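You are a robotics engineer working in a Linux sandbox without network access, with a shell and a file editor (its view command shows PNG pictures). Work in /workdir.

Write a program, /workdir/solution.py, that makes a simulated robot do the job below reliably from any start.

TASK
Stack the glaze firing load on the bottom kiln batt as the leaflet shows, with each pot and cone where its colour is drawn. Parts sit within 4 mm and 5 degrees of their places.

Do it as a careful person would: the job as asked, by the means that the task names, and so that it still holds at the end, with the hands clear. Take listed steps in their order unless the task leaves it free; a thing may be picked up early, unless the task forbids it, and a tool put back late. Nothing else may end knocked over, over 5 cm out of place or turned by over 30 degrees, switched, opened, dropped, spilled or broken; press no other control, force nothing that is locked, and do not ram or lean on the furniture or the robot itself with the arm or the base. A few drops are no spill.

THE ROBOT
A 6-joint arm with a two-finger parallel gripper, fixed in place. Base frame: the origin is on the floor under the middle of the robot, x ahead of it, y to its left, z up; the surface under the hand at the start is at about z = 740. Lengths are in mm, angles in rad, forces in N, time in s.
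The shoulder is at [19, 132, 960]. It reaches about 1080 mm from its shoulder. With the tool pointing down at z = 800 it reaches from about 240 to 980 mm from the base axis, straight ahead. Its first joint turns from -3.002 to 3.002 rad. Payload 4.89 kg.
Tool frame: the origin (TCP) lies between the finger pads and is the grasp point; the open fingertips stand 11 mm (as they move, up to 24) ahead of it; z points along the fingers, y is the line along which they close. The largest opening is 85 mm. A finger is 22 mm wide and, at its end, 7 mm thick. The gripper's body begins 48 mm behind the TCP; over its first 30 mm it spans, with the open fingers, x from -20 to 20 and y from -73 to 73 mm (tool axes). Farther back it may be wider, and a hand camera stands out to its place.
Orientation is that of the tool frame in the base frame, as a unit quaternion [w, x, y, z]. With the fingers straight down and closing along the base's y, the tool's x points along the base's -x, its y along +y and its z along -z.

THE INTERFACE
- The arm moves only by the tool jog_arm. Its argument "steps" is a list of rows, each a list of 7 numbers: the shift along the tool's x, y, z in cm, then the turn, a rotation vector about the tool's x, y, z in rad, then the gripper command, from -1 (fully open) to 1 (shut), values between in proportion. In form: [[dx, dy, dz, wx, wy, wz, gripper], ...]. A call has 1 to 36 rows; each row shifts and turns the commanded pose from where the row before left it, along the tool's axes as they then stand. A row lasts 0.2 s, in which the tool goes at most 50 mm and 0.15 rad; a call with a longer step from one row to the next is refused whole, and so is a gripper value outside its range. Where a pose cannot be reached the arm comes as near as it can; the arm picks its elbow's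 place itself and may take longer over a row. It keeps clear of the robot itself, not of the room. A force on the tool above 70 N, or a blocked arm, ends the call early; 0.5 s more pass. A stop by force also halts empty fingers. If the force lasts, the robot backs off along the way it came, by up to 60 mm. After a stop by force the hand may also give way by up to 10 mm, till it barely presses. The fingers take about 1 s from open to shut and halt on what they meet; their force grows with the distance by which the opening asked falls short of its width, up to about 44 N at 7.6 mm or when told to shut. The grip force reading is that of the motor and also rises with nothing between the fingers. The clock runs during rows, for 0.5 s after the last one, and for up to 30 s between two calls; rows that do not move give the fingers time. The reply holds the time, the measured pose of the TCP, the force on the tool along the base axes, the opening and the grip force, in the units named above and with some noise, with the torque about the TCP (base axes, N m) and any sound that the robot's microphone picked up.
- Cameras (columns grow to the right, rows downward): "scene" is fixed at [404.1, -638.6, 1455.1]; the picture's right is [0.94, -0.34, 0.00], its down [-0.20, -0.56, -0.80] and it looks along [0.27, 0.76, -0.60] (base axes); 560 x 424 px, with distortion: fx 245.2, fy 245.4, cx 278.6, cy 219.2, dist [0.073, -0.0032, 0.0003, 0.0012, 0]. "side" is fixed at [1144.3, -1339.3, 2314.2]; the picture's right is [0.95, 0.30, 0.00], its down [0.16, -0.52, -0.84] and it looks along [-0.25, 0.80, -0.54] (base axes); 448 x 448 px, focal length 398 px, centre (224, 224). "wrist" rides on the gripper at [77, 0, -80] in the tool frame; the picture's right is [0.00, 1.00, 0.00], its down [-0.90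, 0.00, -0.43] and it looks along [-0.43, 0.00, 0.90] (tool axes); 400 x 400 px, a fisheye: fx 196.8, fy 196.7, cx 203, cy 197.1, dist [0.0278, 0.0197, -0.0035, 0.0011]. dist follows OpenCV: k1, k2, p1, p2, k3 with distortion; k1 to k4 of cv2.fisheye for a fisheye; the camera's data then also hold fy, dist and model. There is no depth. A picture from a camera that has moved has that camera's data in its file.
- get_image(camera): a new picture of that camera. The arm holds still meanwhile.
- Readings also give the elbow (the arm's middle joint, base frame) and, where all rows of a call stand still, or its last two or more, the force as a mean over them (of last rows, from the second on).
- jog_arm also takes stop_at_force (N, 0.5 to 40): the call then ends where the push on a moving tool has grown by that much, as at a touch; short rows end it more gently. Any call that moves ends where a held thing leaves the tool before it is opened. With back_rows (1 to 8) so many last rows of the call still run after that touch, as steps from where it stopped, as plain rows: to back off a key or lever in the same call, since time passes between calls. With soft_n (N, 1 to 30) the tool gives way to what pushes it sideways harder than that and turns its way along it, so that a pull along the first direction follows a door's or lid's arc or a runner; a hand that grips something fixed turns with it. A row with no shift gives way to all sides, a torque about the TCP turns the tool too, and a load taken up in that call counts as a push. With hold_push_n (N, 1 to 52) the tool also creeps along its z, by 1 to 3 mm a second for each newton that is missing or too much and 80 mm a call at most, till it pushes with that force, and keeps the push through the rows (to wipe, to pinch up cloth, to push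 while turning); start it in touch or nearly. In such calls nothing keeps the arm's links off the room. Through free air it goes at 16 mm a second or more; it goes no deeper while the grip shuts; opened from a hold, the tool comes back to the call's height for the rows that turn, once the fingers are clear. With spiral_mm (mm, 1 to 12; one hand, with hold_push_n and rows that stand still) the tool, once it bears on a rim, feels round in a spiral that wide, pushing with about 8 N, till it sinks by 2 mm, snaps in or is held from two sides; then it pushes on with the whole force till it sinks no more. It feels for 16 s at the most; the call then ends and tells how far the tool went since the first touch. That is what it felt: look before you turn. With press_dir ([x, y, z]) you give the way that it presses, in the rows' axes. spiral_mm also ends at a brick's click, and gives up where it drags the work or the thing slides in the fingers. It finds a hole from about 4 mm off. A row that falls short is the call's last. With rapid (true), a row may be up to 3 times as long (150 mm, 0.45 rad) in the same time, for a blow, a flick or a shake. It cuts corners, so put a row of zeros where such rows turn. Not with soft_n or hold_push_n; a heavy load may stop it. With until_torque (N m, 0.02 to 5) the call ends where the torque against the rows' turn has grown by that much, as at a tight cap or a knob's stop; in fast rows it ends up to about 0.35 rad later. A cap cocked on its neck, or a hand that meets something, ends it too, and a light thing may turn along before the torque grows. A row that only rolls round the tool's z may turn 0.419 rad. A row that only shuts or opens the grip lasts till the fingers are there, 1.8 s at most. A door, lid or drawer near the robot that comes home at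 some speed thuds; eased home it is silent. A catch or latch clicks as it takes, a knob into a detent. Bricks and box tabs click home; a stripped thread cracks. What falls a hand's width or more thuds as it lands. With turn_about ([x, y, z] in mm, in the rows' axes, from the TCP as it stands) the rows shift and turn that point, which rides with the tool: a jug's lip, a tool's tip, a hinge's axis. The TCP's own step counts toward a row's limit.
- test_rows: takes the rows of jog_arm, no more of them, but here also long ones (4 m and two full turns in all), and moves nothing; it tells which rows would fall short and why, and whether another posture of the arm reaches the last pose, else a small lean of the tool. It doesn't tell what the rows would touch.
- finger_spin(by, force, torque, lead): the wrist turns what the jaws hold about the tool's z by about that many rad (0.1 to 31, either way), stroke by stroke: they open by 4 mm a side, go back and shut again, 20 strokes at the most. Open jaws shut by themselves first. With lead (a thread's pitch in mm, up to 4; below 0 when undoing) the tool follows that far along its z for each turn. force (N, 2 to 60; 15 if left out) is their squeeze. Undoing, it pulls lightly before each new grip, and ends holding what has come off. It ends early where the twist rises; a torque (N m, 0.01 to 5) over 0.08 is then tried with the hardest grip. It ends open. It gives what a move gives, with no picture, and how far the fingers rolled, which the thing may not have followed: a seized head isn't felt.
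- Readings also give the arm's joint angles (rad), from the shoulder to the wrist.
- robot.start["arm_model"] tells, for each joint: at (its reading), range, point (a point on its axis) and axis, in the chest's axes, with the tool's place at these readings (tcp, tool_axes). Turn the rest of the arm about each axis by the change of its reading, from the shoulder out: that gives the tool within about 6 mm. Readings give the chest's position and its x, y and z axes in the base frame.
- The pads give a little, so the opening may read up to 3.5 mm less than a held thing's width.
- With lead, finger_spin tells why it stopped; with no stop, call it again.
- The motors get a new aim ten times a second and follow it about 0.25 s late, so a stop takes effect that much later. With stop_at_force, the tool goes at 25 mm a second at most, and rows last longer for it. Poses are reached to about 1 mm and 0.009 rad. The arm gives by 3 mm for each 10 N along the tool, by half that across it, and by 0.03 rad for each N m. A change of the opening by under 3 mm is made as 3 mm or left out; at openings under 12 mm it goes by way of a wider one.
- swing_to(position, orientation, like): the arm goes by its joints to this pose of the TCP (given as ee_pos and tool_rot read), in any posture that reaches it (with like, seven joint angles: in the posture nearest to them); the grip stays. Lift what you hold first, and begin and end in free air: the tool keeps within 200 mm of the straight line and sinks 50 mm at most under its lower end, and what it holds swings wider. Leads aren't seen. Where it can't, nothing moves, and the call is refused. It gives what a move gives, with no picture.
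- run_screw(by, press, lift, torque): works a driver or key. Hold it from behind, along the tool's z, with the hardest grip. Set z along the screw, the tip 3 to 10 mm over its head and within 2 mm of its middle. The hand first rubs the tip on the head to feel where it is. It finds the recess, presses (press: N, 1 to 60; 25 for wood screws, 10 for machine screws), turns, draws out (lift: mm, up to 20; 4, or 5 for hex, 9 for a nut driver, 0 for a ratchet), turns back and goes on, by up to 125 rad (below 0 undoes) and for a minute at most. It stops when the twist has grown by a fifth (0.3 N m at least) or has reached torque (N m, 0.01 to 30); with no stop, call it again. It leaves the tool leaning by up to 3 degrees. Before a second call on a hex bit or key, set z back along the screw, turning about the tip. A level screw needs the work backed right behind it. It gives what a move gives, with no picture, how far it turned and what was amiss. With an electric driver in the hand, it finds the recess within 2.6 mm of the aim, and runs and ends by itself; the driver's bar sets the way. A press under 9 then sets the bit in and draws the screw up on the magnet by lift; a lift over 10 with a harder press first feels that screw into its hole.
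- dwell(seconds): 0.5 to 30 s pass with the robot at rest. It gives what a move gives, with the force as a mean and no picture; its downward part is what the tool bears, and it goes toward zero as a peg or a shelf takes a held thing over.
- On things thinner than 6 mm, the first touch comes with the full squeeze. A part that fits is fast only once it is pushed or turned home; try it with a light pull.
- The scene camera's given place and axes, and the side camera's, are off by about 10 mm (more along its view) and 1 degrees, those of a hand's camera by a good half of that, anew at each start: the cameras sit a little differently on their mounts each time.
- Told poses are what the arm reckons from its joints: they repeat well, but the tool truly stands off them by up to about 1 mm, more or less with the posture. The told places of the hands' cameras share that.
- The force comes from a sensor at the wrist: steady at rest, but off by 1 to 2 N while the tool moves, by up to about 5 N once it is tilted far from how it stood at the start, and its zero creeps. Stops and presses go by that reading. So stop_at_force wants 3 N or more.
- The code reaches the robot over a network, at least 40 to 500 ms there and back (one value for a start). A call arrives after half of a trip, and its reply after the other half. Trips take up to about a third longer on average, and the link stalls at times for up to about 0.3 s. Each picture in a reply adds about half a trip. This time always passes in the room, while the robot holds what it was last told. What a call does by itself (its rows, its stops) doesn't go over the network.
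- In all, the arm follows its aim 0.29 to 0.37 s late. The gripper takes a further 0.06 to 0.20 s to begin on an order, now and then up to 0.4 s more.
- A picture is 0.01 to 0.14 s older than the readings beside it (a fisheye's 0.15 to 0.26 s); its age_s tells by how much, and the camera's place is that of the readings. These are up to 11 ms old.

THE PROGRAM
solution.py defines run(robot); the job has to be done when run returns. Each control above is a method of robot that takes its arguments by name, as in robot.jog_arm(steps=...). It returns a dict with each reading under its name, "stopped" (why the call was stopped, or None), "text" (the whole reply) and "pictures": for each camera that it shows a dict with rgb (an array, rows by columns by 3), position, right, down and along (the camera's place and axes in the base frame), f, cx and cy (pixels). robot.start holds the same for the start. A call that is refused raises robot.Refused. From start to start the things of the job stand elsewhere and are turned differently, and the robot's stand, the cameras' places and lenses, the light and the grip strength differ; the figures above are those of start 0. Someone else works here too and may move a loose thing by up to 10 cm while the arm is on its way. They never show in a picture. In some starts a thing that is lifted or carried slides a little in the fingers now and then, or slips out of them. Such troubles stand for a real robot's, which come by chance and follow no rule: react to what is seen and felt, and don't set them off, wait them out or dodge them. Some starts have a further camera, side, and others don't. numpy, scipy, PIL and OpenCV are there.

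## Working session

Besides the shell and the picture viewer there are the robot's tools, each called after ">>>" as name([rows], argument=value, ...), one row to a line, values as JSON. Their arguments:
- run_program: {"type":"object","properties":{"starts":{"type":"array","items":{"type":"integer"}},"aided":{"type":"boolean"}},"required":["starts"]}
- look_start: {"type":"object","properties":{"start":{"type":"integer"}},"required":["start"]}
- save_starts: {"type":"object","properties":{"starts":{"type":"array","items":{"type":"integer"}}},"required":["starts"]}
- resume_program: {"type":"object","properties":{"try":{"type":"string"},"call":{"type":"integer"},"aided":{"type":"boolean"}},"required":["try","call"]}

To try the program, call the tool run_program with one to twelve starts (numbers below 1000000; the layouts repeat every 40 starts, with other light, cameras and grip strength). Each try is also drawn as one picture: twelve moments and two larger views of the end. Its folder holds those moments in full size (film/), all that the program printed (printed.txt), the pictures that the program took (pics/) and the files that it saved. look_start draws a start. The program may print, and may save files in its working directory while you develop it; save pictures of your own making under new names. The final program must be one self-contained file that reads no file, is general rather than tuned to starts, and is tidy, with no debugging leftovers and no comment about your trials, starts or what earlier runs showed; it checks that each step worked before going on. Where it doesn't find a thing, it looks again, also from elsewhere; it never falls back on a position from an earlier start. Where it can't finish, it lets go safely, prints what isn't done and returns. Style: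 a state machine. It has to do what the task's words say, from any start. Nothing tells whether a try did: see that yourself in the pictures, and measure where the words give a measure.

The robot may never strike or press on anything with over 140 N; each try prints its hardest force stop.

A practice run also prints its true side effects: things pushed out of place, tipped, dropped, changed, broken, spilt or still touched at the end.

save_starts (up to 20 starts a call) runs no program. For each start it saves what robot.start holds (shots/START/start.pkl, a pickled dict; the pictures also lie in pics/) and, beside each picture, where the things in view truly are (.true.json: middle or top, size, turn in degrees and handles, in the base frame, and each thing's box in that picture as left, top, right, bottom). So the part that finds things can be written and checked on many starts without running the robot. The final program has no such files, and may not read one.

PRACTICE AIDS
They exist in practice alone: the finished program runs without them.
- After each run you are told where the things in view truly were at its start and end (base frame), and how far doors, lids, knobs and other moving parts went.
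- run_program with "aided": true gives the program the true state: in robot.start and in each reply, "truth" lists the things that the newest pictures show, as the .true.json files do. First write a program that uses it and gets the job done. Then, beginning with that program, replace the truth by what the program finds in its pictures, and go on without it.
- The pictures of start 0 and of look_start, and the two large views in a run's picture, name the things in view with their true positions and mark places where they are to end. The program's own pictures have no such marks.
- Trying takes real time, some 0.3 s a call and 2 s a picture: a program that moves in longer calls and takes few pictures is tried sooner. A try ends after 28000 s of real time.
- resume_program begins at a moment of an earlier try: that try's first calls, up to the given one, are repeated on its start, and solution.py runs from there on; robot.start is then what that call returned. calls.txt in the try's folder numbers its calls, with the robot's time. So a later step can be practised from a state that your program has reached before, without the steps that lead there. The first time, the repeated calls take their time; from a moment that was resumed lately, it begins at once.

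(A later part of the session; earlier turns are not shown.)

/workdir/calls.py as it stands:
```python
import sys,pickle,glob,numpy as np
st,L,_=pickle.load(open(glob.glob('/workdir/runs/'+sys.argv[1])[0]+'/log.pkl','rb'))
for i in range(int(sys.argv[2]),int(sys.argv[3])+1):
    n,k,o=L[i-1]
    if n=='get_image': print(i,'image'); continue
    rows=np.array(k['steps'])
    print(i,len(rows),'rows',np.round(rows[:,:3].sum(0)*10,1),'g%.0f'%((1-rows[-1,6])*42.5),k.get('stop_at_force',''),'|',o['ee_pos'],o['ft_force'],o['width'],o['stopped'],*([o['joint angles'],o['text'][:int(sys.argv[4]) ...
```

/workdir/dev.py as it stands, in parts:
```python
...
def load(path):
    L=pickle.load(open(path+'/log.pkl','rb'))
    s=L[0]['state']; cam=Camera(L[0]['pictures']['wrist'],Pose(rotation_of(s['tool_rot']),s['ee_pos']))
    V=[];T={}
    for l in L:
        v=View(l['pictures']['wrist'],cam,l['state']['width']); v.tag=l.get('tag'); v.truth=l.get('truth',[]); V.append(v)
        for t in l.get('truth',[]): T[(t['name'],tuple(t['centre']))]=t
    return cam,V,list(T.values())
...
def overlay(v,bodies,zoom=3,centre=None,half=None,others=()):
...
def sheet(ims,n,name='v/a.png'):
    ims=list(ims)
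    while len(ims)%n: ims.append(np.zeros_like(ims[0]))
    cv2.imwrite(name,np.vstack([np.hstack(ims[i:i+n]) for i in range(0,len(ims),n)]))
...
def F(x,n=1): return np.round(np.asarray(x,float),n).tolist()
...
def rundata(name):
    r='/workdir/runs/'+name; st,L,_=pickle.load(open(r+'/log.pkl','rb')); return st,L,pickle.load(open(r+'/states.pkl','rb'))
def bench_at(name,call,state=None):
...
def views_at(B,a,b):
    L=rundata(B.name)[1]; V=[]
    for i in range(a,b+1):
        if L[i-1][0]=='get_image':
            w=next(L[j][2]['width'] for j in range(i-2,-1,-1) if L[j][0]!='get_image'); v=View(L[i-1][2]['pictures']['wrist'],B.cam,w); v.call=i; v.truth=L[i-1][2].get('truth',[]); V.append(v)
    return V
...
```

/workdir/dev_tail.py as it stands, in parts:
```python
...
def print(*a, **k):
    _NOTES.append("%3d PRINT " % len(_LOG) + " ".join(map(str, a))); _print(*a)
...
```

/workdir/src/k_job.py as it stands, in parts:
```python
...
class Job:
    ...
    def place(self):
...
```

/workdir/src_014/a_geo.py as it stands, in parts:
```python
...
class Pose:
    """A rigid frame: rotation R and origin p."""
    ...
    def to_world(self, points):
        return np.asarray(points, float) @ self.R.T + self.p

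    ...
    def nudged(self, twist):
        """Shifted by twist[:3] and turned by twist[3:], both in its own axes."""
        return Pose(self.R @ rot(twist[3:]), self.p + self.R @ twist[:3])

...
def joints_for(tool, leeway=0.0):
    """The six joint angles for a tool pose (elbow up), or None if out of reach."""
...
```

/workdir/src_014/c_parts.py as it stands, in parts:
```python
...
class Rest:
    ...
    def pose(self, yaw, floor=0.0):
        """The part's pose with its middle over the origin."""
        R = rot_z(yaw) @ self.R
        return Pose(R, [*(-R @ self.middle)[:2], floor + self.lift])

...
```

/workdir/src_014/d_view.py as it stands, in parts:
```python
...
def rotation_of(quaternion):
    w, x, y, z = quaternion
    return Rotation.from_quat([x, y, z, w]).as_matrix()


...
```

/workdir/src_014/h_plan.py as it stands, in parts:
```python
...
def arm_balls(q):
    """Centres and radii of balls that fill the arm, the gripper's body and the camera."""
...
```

>>> run_program(starts=[120,122,123,125,126,128,129,131], aided=true)

```text
start 120: the program ran to its end; ended at 1003 s after 392 calls; force stops 0; side effects: none; picture: runs/017_start120/film.png
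truly, at the start (base frame, mm): bottom kiln batt middle [774.0, 35.0, 750.0], turned 95.0 degrees; kiln prop middle [588.0, -344.0, 776.0], turned 131.0 degrees; round setter middle [905.0, -318.0, 754.0], turned 90.0 degrees; kiln prop middle [636.0, -174.0, 785.0], turned 84.0 degrees; round setter middle [729.0, -231.0, 754.0], turned 17.0 degrees; kiln prop middle [610.0, 29.0, 776.0], turned -146.0 degrees; round setter middle [942.0, -91.0, 751.0], turned 81.0 degrees; blue thumb pot middle [859.0, -171.0, 771.0], turned -7.0 degrees; yellow thumb pot middle [745.0, -331.0, 771.0], turned -10.0 degrees; teal thumb pot middle [824.0, -318.0, 771.0], turned 90.0 degrees; pink thumb pot middle [876.0, -239.0, 771.0], turned -81.0 degrees; green thumb pot middle [728.0, -123.0, 771.0], turned -92.0 degrees; perforated shelf middle [709.0, 337.0, 773.0], turned 89.0 degrees; cone holder middle [919.0, 353.0, 757.0], turned 55.0 degrees; red firing cone middle [827.0, 395.0, 779.0], turned 89.0 degrees; white firing cone middle [825.0, 275.0, 779.0], turned 89.0 degrees
truly, at the end (base frame, mm): bottom kiln batt middle [774.0, 35.0, 750.0], turned 95.0 degrees; kiln prop middle [825.0, 127.0, 788.0], turned 173.0 degrees; round setter middle [736.0, 92.0, 757.0], turned 119.0 degrees; kiln prop middle [839.0, -47.0, 788.0], turned 106.0 degrees; round setter middle [748.0, -27.0, 757.0], turned 31.0 degrees; kiln prop middle [716.0, 30.0, 788.0], turned -133.0 degrees; round setter middle [809.0, 38.0, 757.0], turned 86.0 degrees; blue thumb pot middle [747.0, -26.0, 779.0], turned -1.0 degrees; yellow thumb pot middle [810.0, 39.0, 779.0], turned 21.0 degrees; teal thumb pot middle [737.0, 93.0, 779.0], turned 120.0 degrees; pink thumb pot middle [743.0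, -33.0, 848.0], turned -74.0 degrees; green thumb pot middle [732.0, 99.0, 848.0], turned -75.0 degrees; perforated shelf middle [773.0, 35.0, 822.0], turned 95.0 degrees; cone holder middle [821.0, 40.0, 834.0], turned 95.0 degrees; red firing cone middle [827.0, 5.0, 860.0], turned 94.0 degrees; white firing cone middle [820.0, 42.0, 860.0], turned -145.0 degrees
inject {'cone': [0, 59.30725429377887], 'pot': [0, 57.73277327357296], 'prop': [0, 34.35797203613257]}
carry: the pot has left the fingers
carry: the prop has left the fingers
carry: the cone has left the fingers
The load is stacked.
calls 392 real 1836 cpu 198

start 122: the program ran to its end; ended at 1015 s after 370 calls; force stops 0; side effects: kiln pink broken; picture: runs/017_start122/film.png
truly, at the start (base frame, mm): bottom kiln batt middle [769.0, 199.0, 750.0], turned -76.0 degrees; kiln prop middle [687.0, -169.0, 785.0], turned -41.0 degrees; round setter middle [905.0, -168.0, 754.0], turned 90.0 degrees; kiln prop middle [485.0, -150.0, 776.0], turned 38.0 degrees; round setter middle [952.0, -82.0, 754.0], turned 52.0 degrees; kiln prop middle [662.0, 8.0, 785.0], turned 90.0 degrees; round setter middle [725.0, -83.0, 754.0], turned -69.0 degrees; blue thumb pot middle [825.0, 8.0, 771.0], turned 90.0 degrees; yellow thumb pot middle [820.0, -72.0, 771.0], turned 50.0 degrees; teal thumb pot middle [828.0, -199.0, 771.0], turned 178.0 degrees; pink thumb pot middle [892.0, 26.0, 771.0], turned -65.0 degrees; green thumb pot middle [750.0, 25.0, 771.0], turned -102.0 degrees; perforated shelf middle [705.0, 518.0, 773.0], turned 93.0 degrees; cone holder middle [928.0, 429.0, 757.0], turned -33.0 degrees; red firing cone middle [818.0, 584.0, 779.0], turned 93.0 degrees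; white firing cone middle [825.0, 465.0, 779.0], turned 93.0 degrees
truly, at the end (base frame, mm): bottom kiln batt middle [769.0, 199.0, 750.0], turned -76.0 degrees; kiln prop middle [826.0, 213.0, 788.0], turned 9.0 degrees; round setter middle [787.0, 265.0, 757.0], turned 125.0 degrees; kiln prop middle [692.0, 272.0, 788.0], turned 91.0 degrees; round setter middle [735.0, 190.0, 757.0], turned 109.0 degrees; kiln prop middle [734.0, 100.0, 788.0], turned 105.0 degrees; round setter middle [815.0, 149.0, 757.0], turned -43.0 degrees; blue thumb pot middle [787.0, 265.0, 779.0], turned 116.0 degrees; yellow thumb pot middle [735.0, 191.0, 779.0], turned 77.0 degrees; teal thumb pot middle [816.0, 149.0, 779.0], turned -164.0 degrees; pink thumb pot middle [13399.0, -19486.0, -59983.0], turned -121.0 degrees; green thumb pot middle [820.0, 144.0, 848.0], turned -86.0 degrees; perforated shelf middle [769.0, 200.0, 822.0], turned -76.0 degrees; cone holder middle [928.0, 429.0, 757.0], turned -33.0 degrees; red firing cone middle [818.0, 584.0, 779.0], turned 93.0 degrees; white firing cone middle [825.0, 465.0, 779.0], turned 93.0 degrees
inject {'cone': [0, 52.05827849156178], 'pot': [4, 43.01086426232787]}
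carry: the pot has left the fingers
Not done: step 6: pink pot at [-66.0, 36.0] on the shelf
Not done: step 7: terracotta holder at [0.0, -48.0] on the shelf
Not done: step 8: red cone at [-36.0, 0.0] on the holder
Not done: step 8: white cone at [0.0, 0.0] on the holder
Not done: step 8: grey cone at [36.0, 0.0] on the holder
calls 370 real 1749 cpu 140

start 123: the program ran to its end; ended at 1192 s after 435 calls; force stops 0; side effects: none; picture: runs/017_start123/film.png
truly, at the start (base frame, mm): bottom kiln batt middle [765.0, 110.0, 750.0], turned 93.0 degrees; kiln prop middle [651.0, -277.0, 785.0], turned -123.0 degrees; round setter middle [942.0, -298.0, 754.0], turned 4.0 degrees; kiln prop middle [715.0, -200.0, 785.0], turned 100.0 degrees; round setter middle [896.0, -160.0, 754.0], turned 147.0 degrees; kiln prop middle [675.0, -38.0, 776.0], turned -87.0 degrees; round setter middle [899.0, -52.0, 754.0], turned 78.0 degrees; blue thumb pot middle [818.0, -67.0, 771.0], turned 71.0 degrees; yellow thumb pot middle [737.0, -277.0, 771.0], turned 41.0 degrees; teal thumb pot middle [843.0, -290.0, 771.0], turned -33.0 degrees; pink thumb pot middle [825.0, -180.0, 771.0], turned 90.0 degrees; green thumb pot middle [724.0, -116.0, 771.0], turned 133.0 degrees; perforated shelf middle [705.0, 415.0, 773.0], turned 90.0 degrees; cone holder middle [919.0, 410.0, 757.0], turned -70.0 degrees; red firing cone middle [822.0, 475.0, 779.0], turned 90.0 degrees; white firing cone middle [822.0, 355.0, 779.0], turned 90.0 degrees
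truly, at the end (base frame, mm): bottom kiln batt middle [765.0, 110.0, 750.0], turned 93.0 degrees; kiln prop middle [819.0, 201.0, 788.0], turned -77.0 degrees; round setter middle [729.0, 168.0, 757.0], turned 46.0 degrees; kiln prop middle [828.0, 25.0, 788.0], turned 119.0 degrees; kiln prop middle [708.0, 107.0, 788.0], turned -67.0 degrees; round setter middle [736.0, 48.0, 757.0], turned 80.0 degrees; teal thumb pot middle [730.0, 168.0, 779.0], turned -8.0 degrees; pink thumb pot middle [733.0, 41.0, 848.0], turned 113.0 degrees; green thumb pot middle [725.0, 173.0, 848.0], turned 155.0 degrees; perforated shelf middle [765.0, 109.0, 822.0], turned 93.0 degrees; cone holder middle [812.0, 113.0, 834.0], turned -86.0 degrees; red firing cone middle [853.0, 522.0, 756.0], turned -79.0 degrees; white firing cone middle [814.0, 114.0, 860.0], turned 94.0 degrees; grey firing cone middle [808.0, 151.0, 860.0], turned -146.0 degrees; ware board middle [780.0, 415.0, 754.0], turned 90.0 degrees; tea towel middle [617.0, 654.0, 758.0], its own corners [[624.0, 641.0, 741.0], [670.0, 746.0, 745.0], [661.0, 739.0, 754.0], [509.0, 578.0, 741.0]], 30% lying open
inject {'cone': [2, 63.43992437404751], 'pot': [0, 53.842618300414586], 'shelf': [0, 42.81134887385187]}
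carry: the pot has left the fingers
carry: the shelf has left the fingers
carry: the cone has left the fingers
choose: there is no grip for step 8: red cone at [-36.0, 0.0] on the holder
choose: there is no grip for step 8: red cone at [-36.0, 0.0] on the holder
choose: there is no grip for step 8: red cone at [-36.0, 0.0] on the holder
choose: there is no grip for step 8: red cone at [-36.0, 0.0] on the holder
Not done: step 8: red cone at [-36.0, 0.0] on the holder
calls 435 real 2171 cpu 336

start 125: the program ran to its end; ended at 907 s after 325 calls; force stops 0; side effects: none; picture: runs/017_start125/film.png
truly, at the start (base frame, mm): bottom kiln batt middle [860.0, 144.0, 750.0], turned 171.0 degrees; kiln prop middle [634.0, -293.0, 785.0], turned -172.0 degrees; round setter middle [924.0, -43.0, 751.0], turned -64.0 degrees; kiln prop middle [578.0, -130.0, 753.0], turned -94.0 degrees; round setter middle [729.0, -180.0, 754.0], turned -56.0 degrees; kiln prop middle [615.0, 8.0, 776.0], turned -165.0 degrees; round setter middle [899.0, -148.0, 754.0], turned -20.0 degrees; blue thumb pot middle [824.0, -92.0, 771.0], turned 90.0 degrees; yellow thumb pot middle [743.0, -268.0, 771.0], turned 90.0 degrees; teal thumb pot middle [824.0, -268.0, 771.0], turned 90.0 degrees; pink thumb pot middle [824.0, -180.0, 771.0], turned 90.0 degrees; green thumb pot middle [730.0, -81.0, 771.0], turned -76.0 degrees; perforated shelf middle [715.0, 409.0, 773.0], turned 83.0 degrees; cone holder middle [943.0, 454.0, 757.0], turned -163.0 degrees; red firing cone middle [839.0, 455.0, 779.0], turned 83.0 degrees; white firing cone middle [824.0, 336.0, 779.0], turned 83.0 degrees
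truly, at the end (base frame, mm): bottom kiln batt middle [860.0, 144.0, 750.0], turned 171.0 degrees; kiln prop middle [783.0, 216.0, 788.0], turned -121.0 degrees; round setter middle [916.0, 104.0, 757.0], turned -60.0 degrees; kiln prop middle [957.0, 188.0, 788.0], turned 84.0 degrees; kiln prop middle [852.0, 87.0, 788.0], turned -169.0 degrees; round setter middle [797.0, 123.0, 757.0], turned -2.0 degrees; blue thumb pot middle [916.0, 105.0, 779.0], turned 99.0 degrees; teal thumb pot middle [795.0, 123.0, 779.0], turned 111.0 degrees; pink thumb pot middle [921.0, 100.0, 848.0], turned 113.0 degrees; green thumb pot middle [791.0, 121.0, 848.0], turned -51.0 degrees; perforated shelf middle [861.0, 146.0, 822.0], turned 171.0 degrees; cone holder middle [869.0, 193.0, 834.0], turned 170.0 degrees; red firing cone middle [796.0, 454.0, 759.0], turned 102.0 degrees; white firing cone middle [871.0, 192.0, 860.0], turned 48.0 degrees; grey firing cone middle [831.0, 199.0, 860.0], turned -68.0 degrees; ware board middle [789.0, 400.0, 754.0], turned 83.0 degrees
inject {'cone': [2, 40.28783010470015]}
carry: the cone has left the fingers
choose: there is no grip for step 8: red cone at [-36.0, 0.0] on the holder
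choose: there is no grip for step 8: red cone at [-36.0, 0.0] on the holder
choose: there is no grip for step 8: red cone at [-36.0, 0.0] on the holder
choose: there is no grip for step 8: red cone at [-36.0, 0.0] on the holder
Not done: step 8: red cone at [-36.0, 0.0] on the holder
calls 325 real 1874 cpu 271

start 126: the program ran to its end; ended at 832 s after 310 calls; force stops 0; side effects: none; picture: runs/017_start126/film.png
truly, at the start (base frame, mm): bottom kiln batt middle [817.0, 83.0, 750.0], turned 168.0 degrees; kiln prop middle [527.0, -295.0, 776.0], turned -47.0 degrees; round setter middle [926.0, -289.0, 754.0], turned 124.0 degrees; kiln prop middle [582.0, -255.0, 776.0], turned 149.0 degrees; round setter middle [953.0, -173.0, 754.0], turned -169.0 degrees; kiln prop middle [643.0, -104.0, 785.0], turned 158.0 degrees; round setter middle [899.0, -78.0, 754.0], turned 89.0 degrees; blue thumb pot middle [838.0, -152.0, 771.0], turned -98.0 degrees; yellow thumb pot middle [738.0, -301.0, 771.0], turned -74.0 degrees; teal thumb pot middle [824.0, -268.0, 771.0], turned 90.0 degrees; pink thumb pot middle [749.0, -165.0, 771.0], turned -60.0 degrees; green thumb pot middle [743.0, -92.0, 771.0], turned 90.0 degrees; perforated shelf middle [726.0, 405.0, 773.0], turned 89.0 degrees; cone holder middle [948.0, 280.0, 757.0], turned -6.0 degrees; red firing cone middle [844.0, 463.0, 779.0], turned 89.0 degrees; white firing cone middle [842.0, 343.0, 779.0], turned 89.0 degrees
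truly, at the end (base frame, mm): bottom kiln batt middle [817.0, 83.0, 750.0], turned 168.0 degrees; kiln prop middle [915.0, 121.0, 788.0], turned -1.0 degrees; round setter middle [826.0, 117.0, 757.0], turned 155.0 degrees; kiln prop middle [744.0, 158.0, 788.0], turned -173.0 degrees; round setter middle [752.0, 63.0, 757.0], turned -120.0 degrees; kiln prop middle [806.0, 26.0, 788.0], turned -177.0 degrees; round setter middle [870.0, 38.0, 757.0], turned 101.0 degrees; blue thumb pot middle [870.0, 39.0, 779.0], turned -78.0 degrees; yellow thumb pot middle [825.0, 117.0, 779.0], turned -39.0 degrees; teal thumb pot middle [752.0, 63.0, 779.0], turned 113.0 degrees; pink thumb pot middle [876.0, 33.0, 848.0], turned -39.0 degrees; green thumb pot middle [747.0, 60.0, 848.0], turned 109.0 degrees; perforated shelf middle [818.0, 82.0, 822.0], turned 168.0 degrees; cone holder middle [828.0, 129.0, 834.0], turned -12.0 degrees; red firing cone middle [863.0, 120.0, 860.0], turned 48.0 degrees; white firing cone middle [829.0, 127.0, 860.0], turned 49.0 degrees
inject {'cone': [1, 48.85651129225732]}
carry: the cone has left the fingers
choose: there is no grip for step 8: grey cone at [36.0, 0.0] on the holder
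choose: there is no grip for step 8: grey cone at [36.0, 0.0] on the holder
choose: there is no grip for step 8: grey cone at [36.0, 0.0] on the holder
choose: there is no grip for step 8: grey cone at [36.0, 0.0] on the holder
Not done: step 8: grey cone at [36.0, 0.0] on the holder
calls 310 real 1612 cpu 247

start 128: the program ran to its end; ended at 1107 s after 410 calls; force stops 0; side effects: none; picture: runs/017_start128/film.png
truly, at the start (base frame, mm): bottom kiln batt middle [841.0, 116.0, 750.0], turned 3.0 degrees; kiln prop middle [598.0, -283.0, 776.0], turned 40.0 degrees; round setter middle [955.0, -268.0, 754.0], turned 90.0 degrees; kiln prop middle [685.0, -162.0, 785.0], turned 7.0 degrees; round setter middle [955.0, -180.0, 754.0], turned 90.0 degrees; kiln prop middle [682.0, -98.0, 785.0], turned 64.0 degrees; round setter middle [952.0, -52.0, 754.0], turned 18.0 degrees; blue thumb pot middle [870.0, -82.0, 771.0], turned -53.0 degrees; yellow thumb pot middle [793.0, -268.0, 771.0], turned 90.0 degrees; teal thumb pot middle [874.0, -268.0, 771.0], turned 90.0 degrees; pink thumb pot middle [874.0, -180.0, 771.0], turned 90.0 degrees; green thumb pot middle [775.0, -158.0, 771.0], turned 86.0 degrees; perforated shelf middle [769.0, 428.0, 773.0], turned 87.0 degrees; cone holder middle [996.0, 427.0, 757.0], turned -163.0 degrees; red firing cone middle [890.0, 482.0, 779.0], turned 87.0 degrees; white firing cone middle [883.0, 363.0, 779.0], turned 87.0 degrees
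truly, at the end (base frame, mm): bottom kiln batt middle [841.0, 116.0, 750.0], turned 3.0 degrees; kiln prop middle [839.0, 173.0, 788.0], turned 71.0 degrees; round setter middle [780.0, 145.0, 757.0], turned 117.0 degrees; kiln prop middle [932.0, 61.0, 788.0], turned 31.0 degrees; round setter middle [899.0, 150.0, 757.0], turned 105.0 degrees; kiln prop middle [756.0, 53.0, 788.0], turned 78.0 degrees; round setter middle [843.0, 80.0, 757.0], turned 20.0 degrees; blue thumb pot middle [783.0, 146.0, 779.0], turned -39.0 degrees; yellow thumb pot middle [843.0, 80.0, 779.0], turned 123.0 degrees; teal thumb pot middle [900.0, 151.0, 779.0], turned 122.0 degrees; pink thumb pot middle [751.0, 112.0, 774.0], turned 112.0 degrees; green thumb pot middle [913.0, 149.0, 848.0], turned 109.0 degrees; perforated shelf middle [842.0, 115.0, 822.0], turned 2.0 degrees; cone holder middle [842.0, 68.0, 834.0], turned -176.0 degrees; red firing cone middle [893.0, 517.0, 757.0], turned -175.0 degrees; white firing cone middle [843.0, 69.0, 860.0], turned 123.0 degrees
inject {'cone': [2, 39.47662748422317], 'pot': [4, 39.60237936005129], 'shelf': [0, 40.91544427671016], 'prop': [2, 34.36340962623842]}
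pick: the hand didn't get down to the pot
carry: the prop has left the fingers
carry: the shelf has left the fingers
carry: the pot has left the fingers
choose: there is no grip for step 7: terracotta holder at [0.0, -48.0] on the shelf
carry: the cone has left the fingers
choose: there is no grip for step 8: red cone at [-36.0, 0.0] on the holder
choose: there is no grip for step 8: red cone at [-36.0, 0.0] on the holder
choose: there is no grip for step 8: red cone at [-36.0, 0.0] on the holder
choose: there is no grip for step 8: red cone at [-36.0, 0.0] on the holder
Not done: step 8: red cone at [-36.0, 0.0] on the holder
calls 410 real 2042 cpu 292

start 129: the program ran to its end; ended at 956 s after 378 calls; force stops 0; side effects: none; picture: runs/017_start129/film.png
truly, at the start (base frame, mm): bottom kiln batt middle [850.0, 179.0, 750.0], turned 175.0 degrees; kiln prop middle [548.0, -235.0, 776.0], turned 23.0 degrees; round setter middle [942.0, -213.0, 754.0], turned 165.0 degrees; kiln prop middle [603.0, -100.0, 753.0], turned -94.0 degrees; round setter middle [892.0, -127.0, 754.0], turned 3.0 degrees; kiln prop middle [651.0, 124.0, 776.0], turned -172.0 degrees; round setter middle [945.0, 2.0, 754.0], turned 129.0 degrees; blue thumb pot middle [829.0, -14.0, 771.0], turned 142.0 degrees; yellow thumb pot middle [760.0, -228.0, 771.0], turned -164.0 degrees; teal thumb pot middle [835.0, -211.0, 771.0], turned 89.0 degrees; pink thumb pot middle [809.0, -135.0, 771.0], turned 61.0 degrees; green thumb pot middle [758.0, -34.0, 771.0], turned 89.0 degrees; perforated shelf middle [710.0, 434.0, 773.0], turned 95.0 degrees; cone holder middle [928.0, 519.0, 757.0], turned -100.0 degrees; red firing cone middle [822.0, 503.0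, 779.0], turned 95.0 degrees; white firing cone middle [832.0, 384.0, 779.0], turned 95.0 degrees
truly, at the end (base frame, mm): bottom kiln batt middle [850.0, 179.0, 750.0], turned 175.0 degrees; kiln prop middle [845.0, 122.0, 788.0], turned 62.0 degrees; kiln prop middle [942.0, 230.0, 788.0], turned -16.0 degrees; round setter middle [788.0, 153.0, 757.0], turned 17.0 degrees; kiln prop middle [767.0, 245.0, 788.0], turned -167.0 degrees; round setter middle [907.0, 142.0, 757.0], turned 137.0 degrees; blue thumb pot middle [908.0, 143.0, 779.0], turned 148.0 degrees; teal thumb pot middle [788.0, 153.0, 779.0], turned 119.0 degrees; pink thumb pot middle [913.0, 139.0, 848.0], turned 78.0 degrees; green thumb pot middle [782.0, 150.0, 848.0], turned 99.0 degrees; perforated shelf middle [851.0, 180.0, 822.0], turned 175.0 degrees; cone holder middle [853.0, 228.0, 834.0], turned 175.0 degrees; red firing cone middle [890.0, 224.0, 860.0], turned 55.0 degrees; white firing cone middle [855.0, 227.0, 860.0], turned 55.0 degrees; grey firing cone middle [817.0, 234.0, 860.0], turned 176.0 degrees; ware board middle [785.0, 440.0, 754.0], turned 95.0 degrees
inject {'cone': [1, 52.71717786734376], 'pot': [2, 62.81818155762422]}
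carry: the pot has left the fingers
carry: the cone has left the fingers
The load is stacked.
calls 378 real 1871 cpu 259

start 131: the program ran to its end; ended at 1117 s after 397 calls; force stops 0; side effects: none; picture: runs/017_start131/film.png
truly, at the start (base frame, mm): bottom kiln batt middle [859.0, 102.0, 750.0], turned -96.0 degrees; kiln prop middle [519.0, -301.0, 776.0], turned 80.0 degrees; round setter middle [909.0, -260.0, 754.0], turned 137.0 degrees; kiln prop middle [690.0, -174.0, 785.0], turned 36.0 degrees; round setter middle [941.0, -172.0, 754.0], turned 3.0 degrees; kiln prop middle [643.0, 174.0, 776.0], turned -44.0 degrees; round setter middle [907.0, -90.0, 754.0], turned 87.0 degrees; blue thumb pot middle [815.0, -101.0, 771.0], turned 136.0 degrees; yellow thumb pot middle [737.0, -258.0, 771.0], turned 87.0 degrees; teal thumb pot middle [818.0, -262.0, 771.0], turned 87.0 degrees; pink thumb pot middle [822.0, -174.0, 771.0], turned 87.0 degrees; green thumb pot middle [732.0, -109.0, 771.0], turned -55.0 degrees; perforated shelf middle [702.0, 373.0, 773.0], turned 91.0 degrees; cone holder middle [919.0, 446.0, 757.0], turned -63.0 degrees; red firing cone middle [818.0, 436.0, 779.0], turned 91.0 degrees; white firing cone middle [821.0, 316.0, 779.0], turned 91.0 degrees
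truly, at the end (base frame, mm): bottom kiln batt middle [859.0, 102.0, 750.0], turned -96.0 degrees; kiln prop middle [917.0, 96.0, 788.0], turned 126.0 degrees; round setter middle [898.0, 158.0, 757.0], turned 163.0 degrees; kiln prop middle [791.0, 22.0, 788.0], turned 62.0 degrees; round setter middle [823.0, 107.0, 757.0], turned 16.0 degrees; kiln prop middle [811.0, 196.0, 788.0], turned -37.0 degrees; round setter middle [884.0, 39.0, 757.0], turned 91.0 degrees; blue thumb pot middle [898.0, 158.0, 779.0], turned 159.0 degrees; yellow thumb pot middle [823.0, 106.0, 779.0], turned 122.0 degrees; teal thumb pot middle [885.0, 39.0, 779.0], turned 106.0 degrees; pink thumb pot middle [903.0, 164.0, 848.0], turned 119.0 degrees; green thumb pot middle [888.0, 33.0, 848.0], turned -42.0 degrees; perforated shelf middle [860.0, 103.0, 822.0], turned -96.0 degrees; cone holder middle [813.0, 108.0, 834.0], turned -97.0 degrees; red firing cone middle [791.0, 441.0, 755.0], turned -177.0 degrees; white firing cone middle [814.0, 107.0, 860.0], turned 23.0 degrees
inject {'cone': [1, 38.97329717600541], 'pot': [1, 61.50308111705215], 'shelf': [0, 52.20386283372421], 'prop': [1, 66.09950316321705]}
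carry: the pot has left the fingers
carry: the prop has left the fingers
carry: the shelf has left the fingers
carry: the cone has left the fingers
choose: there is no grip for step 8: red cone at [-36.0, 0.0] on the holder
choose: there is no grip for step 8: red cone at [-36.0, 0.0] on the holder
choose: there is no grip for step 8: red cone at [-36.0, 0.0] on the holder
choose: there is no grip for step 8: red cone at [-36.0, 0.0] on the holder
Not done: step 8: red cone at [-36.0, 0.0] on the holder
calls 397 real 2052 cpu 347
```

```bash
cd /workdir && grep -n "INJECT" runs/017_start128/notes.txt; awk '$1>=262 && $1<=372' runs/017_start128/notes.txt | grep -v "==\|candidates\|track" | cut -c1-175 | head -70
```

```text
184:171  771 INJECT prop 34.36
226:212  929 INJECT shelf 40.92
274:261 1115 INJECT pot 39.60
392:373 1652 INJECT cone 39.48
265 PRINT carry: the pot has left the fingers
273 1148 found pink pot <873.9 -179.4 749.0 y15.5 t0.0> 0.53 351 True
273 1151 plan step 6: pink pot at [-66.0, 36.0] on the shelf <873.9 -179.4 749.0 y15.5 t0.0> 0.60 (39 12 0.00 7.00 0.00 [-0.38 1.01 0.95 1.96 1.57 0.66])
275 1162 locate [0.24 0.11 0.00] 0.64 0.90 108 (0.90)
278 1172 gripped <-0.5 0.3 0.9 y-0.2 t0.3> [-0.20 0.50 0.50] 45.60 18.00
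282 1190 in hand True [-0.68 0.29 -0.01] 0.03 0.63 86 45.60
283 1199 touch True [0.45 -0.09 0.32] [-0.20 0.50 1.00]
286 1208 check <0.4 0.1 0.0 y34.9 t0.0> 0.67 109
286 1208 plan step 7: terracotta holder at [0.0, -48.0] on the shelf <995.7 428.2 749.0 y-163.0 t0.0> inf None
286 1214 plan aside holder inf None
286 1227 plan drag 4.41 ([39.27 0.45 13.00] <953.7 412.6 787.9 y39.2 t142.8> [0.23 1.23 0.81 2.64 1.30 2.77] <958.7 413.6 749.0 y-159.3 t0.0>)
288 1250 locate [-0.13 0.03 0.00] 0.83 0.93 160 (0.93 0.95)
291 1263 hooked <-1.4 0.6 1.3 y-0.0 t0.2> [0.12 -0.70 -1.84] [-0.20 -0.40 2.10]
292 1273 dragged False [-35.98 -17.60 -0.84] [1.00 0.10 3.30]
299 1294 recheck terracotta holder <959.8 414.6 749.0 y-159.5 t0.8> 0.72 638 0.72
299 1294 recheck red cone <887.3 484.1 750.0 y-155.1 t0.3> 0.68 197 0.68
299 1295 recheck white cone <880.8 363.9 751.5 y84.6 t0.2> 0.73 188 0.65
299 1295 recheck grey cone <883.7 423.5 751.6 y-37.1 t0.1> 0.45 167 0.37
299 1295 plan step 7: terracotta holder at [0.0, -48.0] on the shelf <959.6 414.7 749.0 y-159.5 t0.0> inf None
299 1300 plan aside holder inf None
299 1300 plan drag inf None
299 PRINT choose: there is no grip for step 7: terracotta holder at [0.0, -48.0] on the shelf
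305 1324 recheck terracotta holder <959.5 414.6 749.0 y-159.5 t0.5> 0.73 627 0.73
305 1324 recheck red cone <887.1 483.3 750.7 y-155.9 t0.6> 0.74 198 0.69
305 1324 recheck white cone <881.0 364.5 751.4 y84.7 t0.7> 0.72 211 0.61
305 1325 recheck grey cone <883.5 424.0 751.3 y-37.4 t0.7> 0.45 171 0.45
305 1325 plan step 7: terracotta holder at [0.0, -48.0] on the shelf <959.4 414.7 749.0 y-159.5 t0.0> inf None
305 1333 plan aside holder 7.02 (2.00 None -30 7.00 0.42 3.14 True 48.88 [0.32 1.23 0.72 2.36 1.66 0.20] <835.4 -153.4 749.0 y-11.2 t0.0>)
307 1349 locate [-0.30 0.01 0.00] 0.73 0.93 219 (0.94 0.99 0.99 0.91)
310 1358 gripped <0.4 -0.1 -0.1 y-0.3 t0.2> [0.30 0.10 1.90] 28.10 22.40
314 1396 touch True [0.25 0.68 -0.07] [0.10 0.30 2.10]
317 1402 check <-1.6 1.5 -0.0 y179.9 t0.0> 0.82 179
317 1402 plan step 7: terracotta holder at [0.0, -48.0] on the shelf <834.2 -151.7 749.0 y168.8 t0.0> 0.65 (2.00 None 0.00 7.00 0.00 3.14 [-0.36 0.93 1.18 2.10 1.57 -0.17])
319 1406 locate [0.32 -0.30 0.00] 0.83 0.92 169 (0.93)
322 1416 gripped <0.2 0.2 0.2 y-0.3 t0.0> [-0.40 0.40 0.70] 28.10 20.40
326 1436 in hand True [-0.47 0.24 -0.07] -0.48 0.65 146 28.10
327 1449 touch True [0.98 -0.66 0.45] [0.00 0.60 1.30]
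330 1455 check <0.7 0.1 0.0 y-180.0 t0.0> 0.67 169
330 1457 plan step 8: white cone at [0.0, 0.0] on the holder <880.6 363.9 749.0 y81.9 t0.0> 2.27 (15.00 None 0.00 4.00 0.14 4.19 [0.30 1.17 0.67 1.92 1.69 0.96])
332 1464 locate [1.79 -0.94 0.00] 0.65 0.97 78 (0.99 0.99 0.96)
335 1472 gripped <0.5 -0.1 -0.7 y0.0 t0.3> [0.10 0.90 0.90] 13.50 16.30
339 1488 in hand True [0.17 0.31 -0.01] 0.07 0.70 32 13.50
341 1497 in hand True [0.10 0.02 -0.01] 0.18 0.76 32 13.50
342 1515 probe 0 True [-0.67 -0.62 0.36] [0.60 0.60 1.60]
345 1523 check <0.9 -0.5 -0.0 y116.7 t0.0> 0.82 79
345 1525 plan step 8: grey cone at [36.0, 0.0] on the holder <883.7 423.5 749.0 y-39.4 t0.0> 2.64 (15.00 None 0.00 4.00 0.28 2.09 [0.26 1.22 0.60 1.93 1.32 -1.13])
347 1535 locate [0.84 2.07 0.00] 0.46 0.95 78 (0.98 0.98)
350 1546 gripped <-1.0 -0.4 -0.6 y-0.0 t0.0> [-0.40 -0.10 1.40] 13.50 15.60
354 1569 in hand True [0.68 0.15 -0.01] 0.13 0.74 38 13.50
356 1578 in hand True [-0.96 0.14 -0.02] -0.04 0.59 33 13.50
358 1590 probe 0 True [0.36 0.32 10.16] [0.70 0.30 2.20]
361 1600 in hand True [0.97 -0.08 -0.00] 0.11 0.71 37 13.50
363 1619 probe 1 True [-0.01 0.17 -0.11] [0.30 0.00 2.00]
366 1628 check <1.4 -0.3 -0.0 y-124.5 t0.0> 0.86 79
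366 1629 plan step 8: red cone at [-36.0, 0.0] on the holder <887.1 483.8 749.0 y-155.0 t0.0> 3.02 (15.00 None 0.00 4.00 0.42 3.14 [0.39 1.18 0.79 2.39 1.55 -0.05])
368 1635 locate [2.25 0.79 -0.00] 0.78 0.99 55 (0.99)
371 1645 gripped <0.4 0.1 0.4 y-0.1 t0.5> [-0.10 0.10 1.90] 13.50 16.50
```

```bash
cd /workdir && for r in 120 123 125 126 128 129 131; do echo "-- $r"; awk '/INJECT cone/{f=1} f' runs/017_start$r/notes.txt | grep "INJECT\|found.*cone\|plan" | head -4 | cut -c1-200; done
```

```text
-- 120
293 1329 INJECT cone 59.31
305 1364 found white cone <858.5 293.4 753.6 y-175.7 t90.0> 0.68 318 True
305 1367 plan step 8: grey cone at [36.0, 0.0] on the holder <822.6 335.4 749.0 y86.7 t0.0> 2.03 (15.00 None 0.00 4.00 0.00 4.19 [0.25 1.01 0.97 1.98 1.57 0.83])
321 1442 plan step 8: red cone at [-36.0, 0.0] on the holder <824.0 395.4 749.0 y-152.6 t0.0> 2.04 (15.00 None 0.00 4.00 0.00 2.09 [0.32 1.09 0.81 1.90 1.57 0.89])
-- 123
398 1763 INJECT cone 63.44
410 1804 found red cone <823.0 515.4 753.5 y-79.0 t90.0> 0.63 287 True
410 1804 plan step 8: red cone at [-36.0, 0.0] on the holder <823.0 515.4 753.5 y-79.0 t90.0> inf None
410 1852 plan aside cone inf None
-- 125
288 1440 INJECT cone 40.29
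300 1473 found red cone <825.5 461.2 762.2 y101.6 t100.9> 0.60 263 False
300 1473 plan step 8: red cone at [-36.0, 0.0] on the holder <825.5 461.2 762.2 y101.6 t100.9> inf None
300 1516 plan aside cone inf None
-- 126
255 1145 INJECT cone 48.86
267 1181 found grey cone <829.2 396.3 761.2 y65.4 t100.8> 0.50 323 False
267 1182 plan step 8: red cone at [-36.0, 0.0] on the holder <843.0 460.9 749.0 y-150.9 t0.0> 2.15 (15.00 None 0.00 4.00 0.14 3.14 [0.38 1.16 0.71 2.01 1.55 -0.13])
285 1247 plan step 8: grey cone at [36.0, 0.0] on the holder <829.2 396.3 761.2 y65.4 t100.8> inf None
-- 128
373 1652 INJECT cone 39.48
385 1683 found red cone <881.0 492.0 764.6 y-19.7 t103.2> 0.65 311 False
385 1683 plan step 8: red cone at [-36.0, 0.0] on the holder <881.0 492.0 764.6 y-19.7 t103.2> inf None
385 1723 plan aside cone inf None
-- 129
302 1373 INJECT cone 52.72
314 1402 found grey cone <864.2 362.5 753.5 y-40.7 t90.0> 0.63 271 True
314 1403 plan step 8: red cone at [-36.0, 0.0] on the holder <820.3 503.8 749.0 y94.0 t0.0> 2.18 (15.00 None 0.00 4.00 0.14 5.24 [0.43 1.17 0.69 1.99 1.55 -0.16])
330 1470 plan step 8: grey cone at [36.0, 0.0] on the holder <864.2 362.5 753.5 y-40.7 t90.0> inf None
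-- 131
345 1590 INJECT cone 38.97
357 1623 found red cone <798.9 414.9 749.5 y8.4 t87.9> 0.50 245 False
357 1625 plan step 8: grey cone at [36.0, 0.0] on the holder <816.5 377.5 749.0 y-29.9 t0.0> 2.22 (15.00 None 0.00 4.00 0.00 3.14 [0.30 1.05 0.90 1.94 1.57 -2.32])
372 1686 plan step 8: red cone at [-36.0, 0.0] on the holder <798.9 414.9 749.5 y8.4 t87.9> inf None
```

```bash
cd /workdir && python - <<'EOF'
import pickle
st,L,*_=pickle.load(open('runs/017_start128/log.pkl','rb')); last={}
for i,(n,k,o) in enumerate(L):
    if i>280 and n=='get_image':
        for t in o.get('truth',[]):
            if 'pink' in t['name'] and last.get('p')!=t['centre']:
                last['p']=t['centre']; print(i+1,t['name'],t['centre'],t['yaw'],t['tilt'])
EOF
python calls.py 017_start128 286 300 60 | cut -c1-200
```

```text
282 pink thumb pot [775.0, 149.0, 879.0] 101.0 0
286 pink thumb pot [774.0, 149.0, 848.0] 101.0 0
295 pink thumb pot [751.0, 112.0, 774.0] 112.0 0
286 image
287 19 rows [170.1 130.7 160. ] g85  | [953.5, 413.2, 858.4] [-0.5, -0.7, 2.4] 85.3 None [0.23, 1.136, 0.0, 0.813, 2.55, 1.302, 2.765] clock: 707.1
ee_pos: [953.5, 413.2, 858.4]
tool_rot: [-0.107
288 image
289 2 rows [0. 0. 0.] g1  | [953.5, 413.1, 858.4] [-0.7, -0.7, 2.4] 0.0 None [0.23, 1.136, 0.0, 0.813, 2.55, 1.302, 2.765] clock: 709.6
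ee_pos: [953.5, 413.1, 858.4]
tool_rot: [-0.107
290 4 rows [-6.5  0.4  8.2] g1  | [953.0, 412.8, 848.2] [-0.2, -0.5, 2.5] 0.0 None [0.229, 1.147, 0.0, 0.819, 2.566, 1.299, 2.775] clock: 711.2
ee_pos: [953.0, 412.8, 848.2]
tool_rot: [-0.109
291 20 rows [-37.4   0.6  49.7] g1 4.0 | [953.7, 411.9, 786.1] [-0.2, -0.4, 2.1] 0.0 None [0.23, 1.232, 0.0, 0.813, 2.646, 1.306, 2.772] clock: 716.0
ee_pos: [953.7, 411.9, 786.1]
tool_rot: [-0.105
292 9 rows [-30.9  -9.5 -23.4] g1 10.0 | [917.6, 395.0, 787.1] [1.0, 0.1, 3.3] 0.0 None [0.22, 1.127, 0.0, 1.037, 2.763, 1.3, 2.763] clock: 718.7
ee_pos: [917.6, 395.0, 787.1]
tool_rot: [-0.105
293 5 rows [ 42.4   0.3 -55.7] g1  | [917.8, 395.0, 856.0] [-0.4, -0.1, 1.3] 0.0 None [0.22, 1.03, 0.0, 1.037, 2.663, 1.3, 2.763] clock: 720.4
ee_pos: [917.8, 395.0, 856.0]
tool_rot: [-0.105
294 7 rows [ 26.8 -14.5 -40.2] g85  | [905.5, 408.2, 904.0] [-0.1, 0.1, 1.5] 85.3 None [0.286, 0.97, 0.0, 0.97, 2.485, 1.494, 2.667] clock: 722.7
ee_pos: [905.5, 408.2, 904.0]
tool_rot: [-0.012
295 image
296 21 rows [-10.  -48.2   0.7] g85  | [859.7, 386.6, 871.6] [0.4, 0.4, 1.8] 85.3 None [0.278, 0.885, 0.0, 1.229, 2.658, 1.492, 0.559] clock: 728.0
ee_pos: [859.7, 386.6, 871.6]
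tool_rot: [0.23, 
297 image
298 19 rows [-10.8 -45.4  -0.4] g85  | [896.7, 348.7, 883.1] [-0.6, -0.2, 1.7] 85.3 None [0.216, 0.911, 0.0, 1.143, 2.594, 1.463, -1.325] clock: 732.8
ee_pos: [896.7, 348.7, 883.1]
tool_rot: [-0.253
299 image
300 6 rows [-0.7 -0.8  0.8] g85  | [897.4, 349.3, 883.0] [-0.1, 0.0, 2.0] 85.3 None [0.216, 0.913, 0.0, 1.143, 2.597, 1.457, -1.321] clock: 741.4
ee_pos: [897.4, 349.3, 883.0]
tool_rot: [0.256,
```

```bash
cd /workdir && export OMP_NUM_THREADS=1 OPENBLAS_NUM_THREADS=1 && cat > t.py <<'EOF'
from dev import *
name='017_start128'; st,L,S=rundata(name); B=bench_at(name,287)
pot=[p for p in B.parts if p.colour=='pink'][0]; print(pot.pose.p)
skin=pot.pose.to_world(pot.shape.skin); tree=cKDTree(skin)
tool=Pose(rotation_of(L[284][2]['tool_rot']),L[284][2]['ee_pos'])
for i in range(287,297):
    n,k,o=L[i-1]
    if n!='jog_arm': continue
    worst=(1e9,)
    for r in k['steps']:
        tool=tool.nudged(np.r_[np.array(r[:3])*10,r[3:6]]); q=joints_for(tool,0.2)
        c,rad=arm_balls(q); d=tree.query(c)[0]-rad; j=d.argmin(); worst=min(worst,(round(d[j],1),j,F(c[j]),F(q,2)))
    tool=Pose(rotation_of(o['tool_rot']),o['ee_pos'])
    print(i,worst,o['elbow'],o['text'].split('\n')[-1][:100], o.get('sound'))
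print([ (i+1,l[2]['text'][-150:]) for i,l in enumerate(L) if l[0]=='jog_arm' and ('thud' in l[2]['text'] or 'sound' in l[2]['text'] or 'hear' in l[2]['text'])])
B2=bench_at(name,406); V=views_at(B2,295,410)
V=sorted(V,key=lambda v:np.linalg.norm(v.place.p-[760,130,800]))
ims=[overlay(v,[],2,(760,130,800),110) for v in V[:3]]
v0=views_at(B,286,286)[0]; sheet([overlay(v0,[],2,(760,130,800),110)]+ims,4); print([v.call for v in V[:3]])
EOF
python t.py
```

```text
[774.38680563 149.46076067 825.49229515]
287 (np.float64(76.1), np.int64(48), [788.7, 177.5, 994.3], [0.23, 1.14, 0.81, 2.55, 1.3, 2.77]) [433.9, 95.0, 1139.1] chest axes: [[1.0, 0.0, 0.0], [0.0, 1.0, 0.0], [0.0, 0.0, 1.0]] None
289 (np.float64(76.1), np.int64(48), [788.4, 177.6, 994.2], [0.23, 1.14, 0.81, 2.55, 1.3, 2.76]) [433.9, 95.0, 1139.1] chest axes: [[1.0, 0.0, 0.0], [0.0, 1.0, 0.0], [0.0, 0.0, 1.0]] None
290 (np.float64(66.2), np.int64(48), [788.5, 177.6, 984.3], [0.23, 1.15, 0.82, 2.56, 1.3, 2.77]) [435.8, 95.1, 1134.9] chest axes: [[1.0, 0.0, 0.0], [0.0, 1.0, 0.0], [0.0, 0.0, 1.0]] None
291 (np.float64(4.6), np.int64(49), [792.4, 161.0, 922.3], [0.23, 1.23, 0.81, 2.64, 1.3, 2.77]) [448.9, 97.9, 1100.9] chest axes: [[1.0, 0.0, 0.0], [0.0, 1.0, 0.0], [0.0, 0.0, 1.0]] None
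292 (np.float64(3.9), np.int64(48), [766.1, 168.1, 922.6], [0.22, 1.17, 0.95, 2.72, 1.3, 2.77]) [432.9, 90.1, 1141.9] chest axes: [[1.0, 0.0, 0.0], [0.0, 1.0, 0.0], [0.0, 0.0, 1.0]] None
293 (np.float64(12.8), np.int64(48), [750.3, 161.3, 931.0], [0.22, 1.12, 1.04, 2.75, 1.3, 2.76]) [414.0, 86.0, 1179.1] chest axes: [[1.0, 0.0, 0.0], [0.0, 1.0, 0.0], [0.0, 0.0, 1.0]] None
294 (np.float64(85.4), np.int64(48), [750.3, 169.5, 1003.6], [0.23, 1.02, 1.03, 2.63, 1.33, 2.75]) [394.0, 106.0, 1200.0] chest axes: [[1.0, 0.0, 0.0], [0.0, 1.0, 0.0], [0.0, 0.0, 1.0]] None
296 (np.float64(118.6), np.int64(49), [701.6, 172.1, 1026.6], [0.28, 0.88, 1.23, 2.66, 1.49, 0.56]) [375.0, 97.0, 1229.1] chest axes: [[1.0, 0.0, 0.0], [0.0, 1.0, 0.0], [0.0, 0.0, 1.0]] None
[]
[356, 341, 326]
```

```bash
cd /workdir && ls && wc -l src/*.py && cat build.py && ls runs | tail -30
```

```text
ba0.py
base.py
build.py
cal0.npy
calls.py
cam.py
collect_run.py
collect_tail.py
colours.pkl
colours2.pkl
dev.py
dev_tail.py
e1.py
e2.py
e3.py
e4.py
e5.py
ed.py
inject.py
lay.py
leaf0.pkl
mkset.py
mkstates.py
n.sh
pics
rp.py
runs
shots
snaps.py
solution.py
src
src_009
src_011
src_012
src_013
src_014
start0
stats.py
t.py
t_bias.py
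t_end.py
t_far.py
t_feas.py
t_gap.py
t_hand.py
t_lean.py
t_model.py
t_recheck.py
t_search.py
t_touch.py
th.py
v
   156 src/a_geo.py
   135 src/b_shape.py
    91 src/c_parts.py
   179 src/d_view.py
   126 src/f_fit.py
   395 src/g_search.py
   314 src/h_plan.py
    72 src/i_arm.py
   323 src/j_bench.py
   536 src/k_job.py
  2327 total
import glob,sys,re
dev = len(sys.argv)<2 or sys.argv[1]!='final'
out=[]
for f in sorted(glob.glob('/workdir/src/[a-z]_*.py')):
    lines=[l for l in open(f).read().split('\n') if not re.match(r'from [a-z]_\w+ import \*',l) and (dev or not l.endswith('#dev'))]
    out.append('\n'.join(lines).strip('\n'))
s='\n\n\n'.join(out)+'\n'
if dev: s+=open('/workdir/dev_tail.py').read()
open('/workdir/solution.py','w').write(s); compile(s,'solution.py','exec'); print(len(s.split('\n')),'lines')
014_start59
014_start63
014_start65
014_start70
014_start72
014_start73
015_start10
015_start12
015_start14
015_start152
015_start16
015_start17
015_start37
015_start7
016_start20
016_start24
016_start28
016_start31
016_start34
016_start35
016_start39
016_start41
017_start120
017_start122
017_start123
017_start125
017_start126
017_start128
017_start129
017_start131
```

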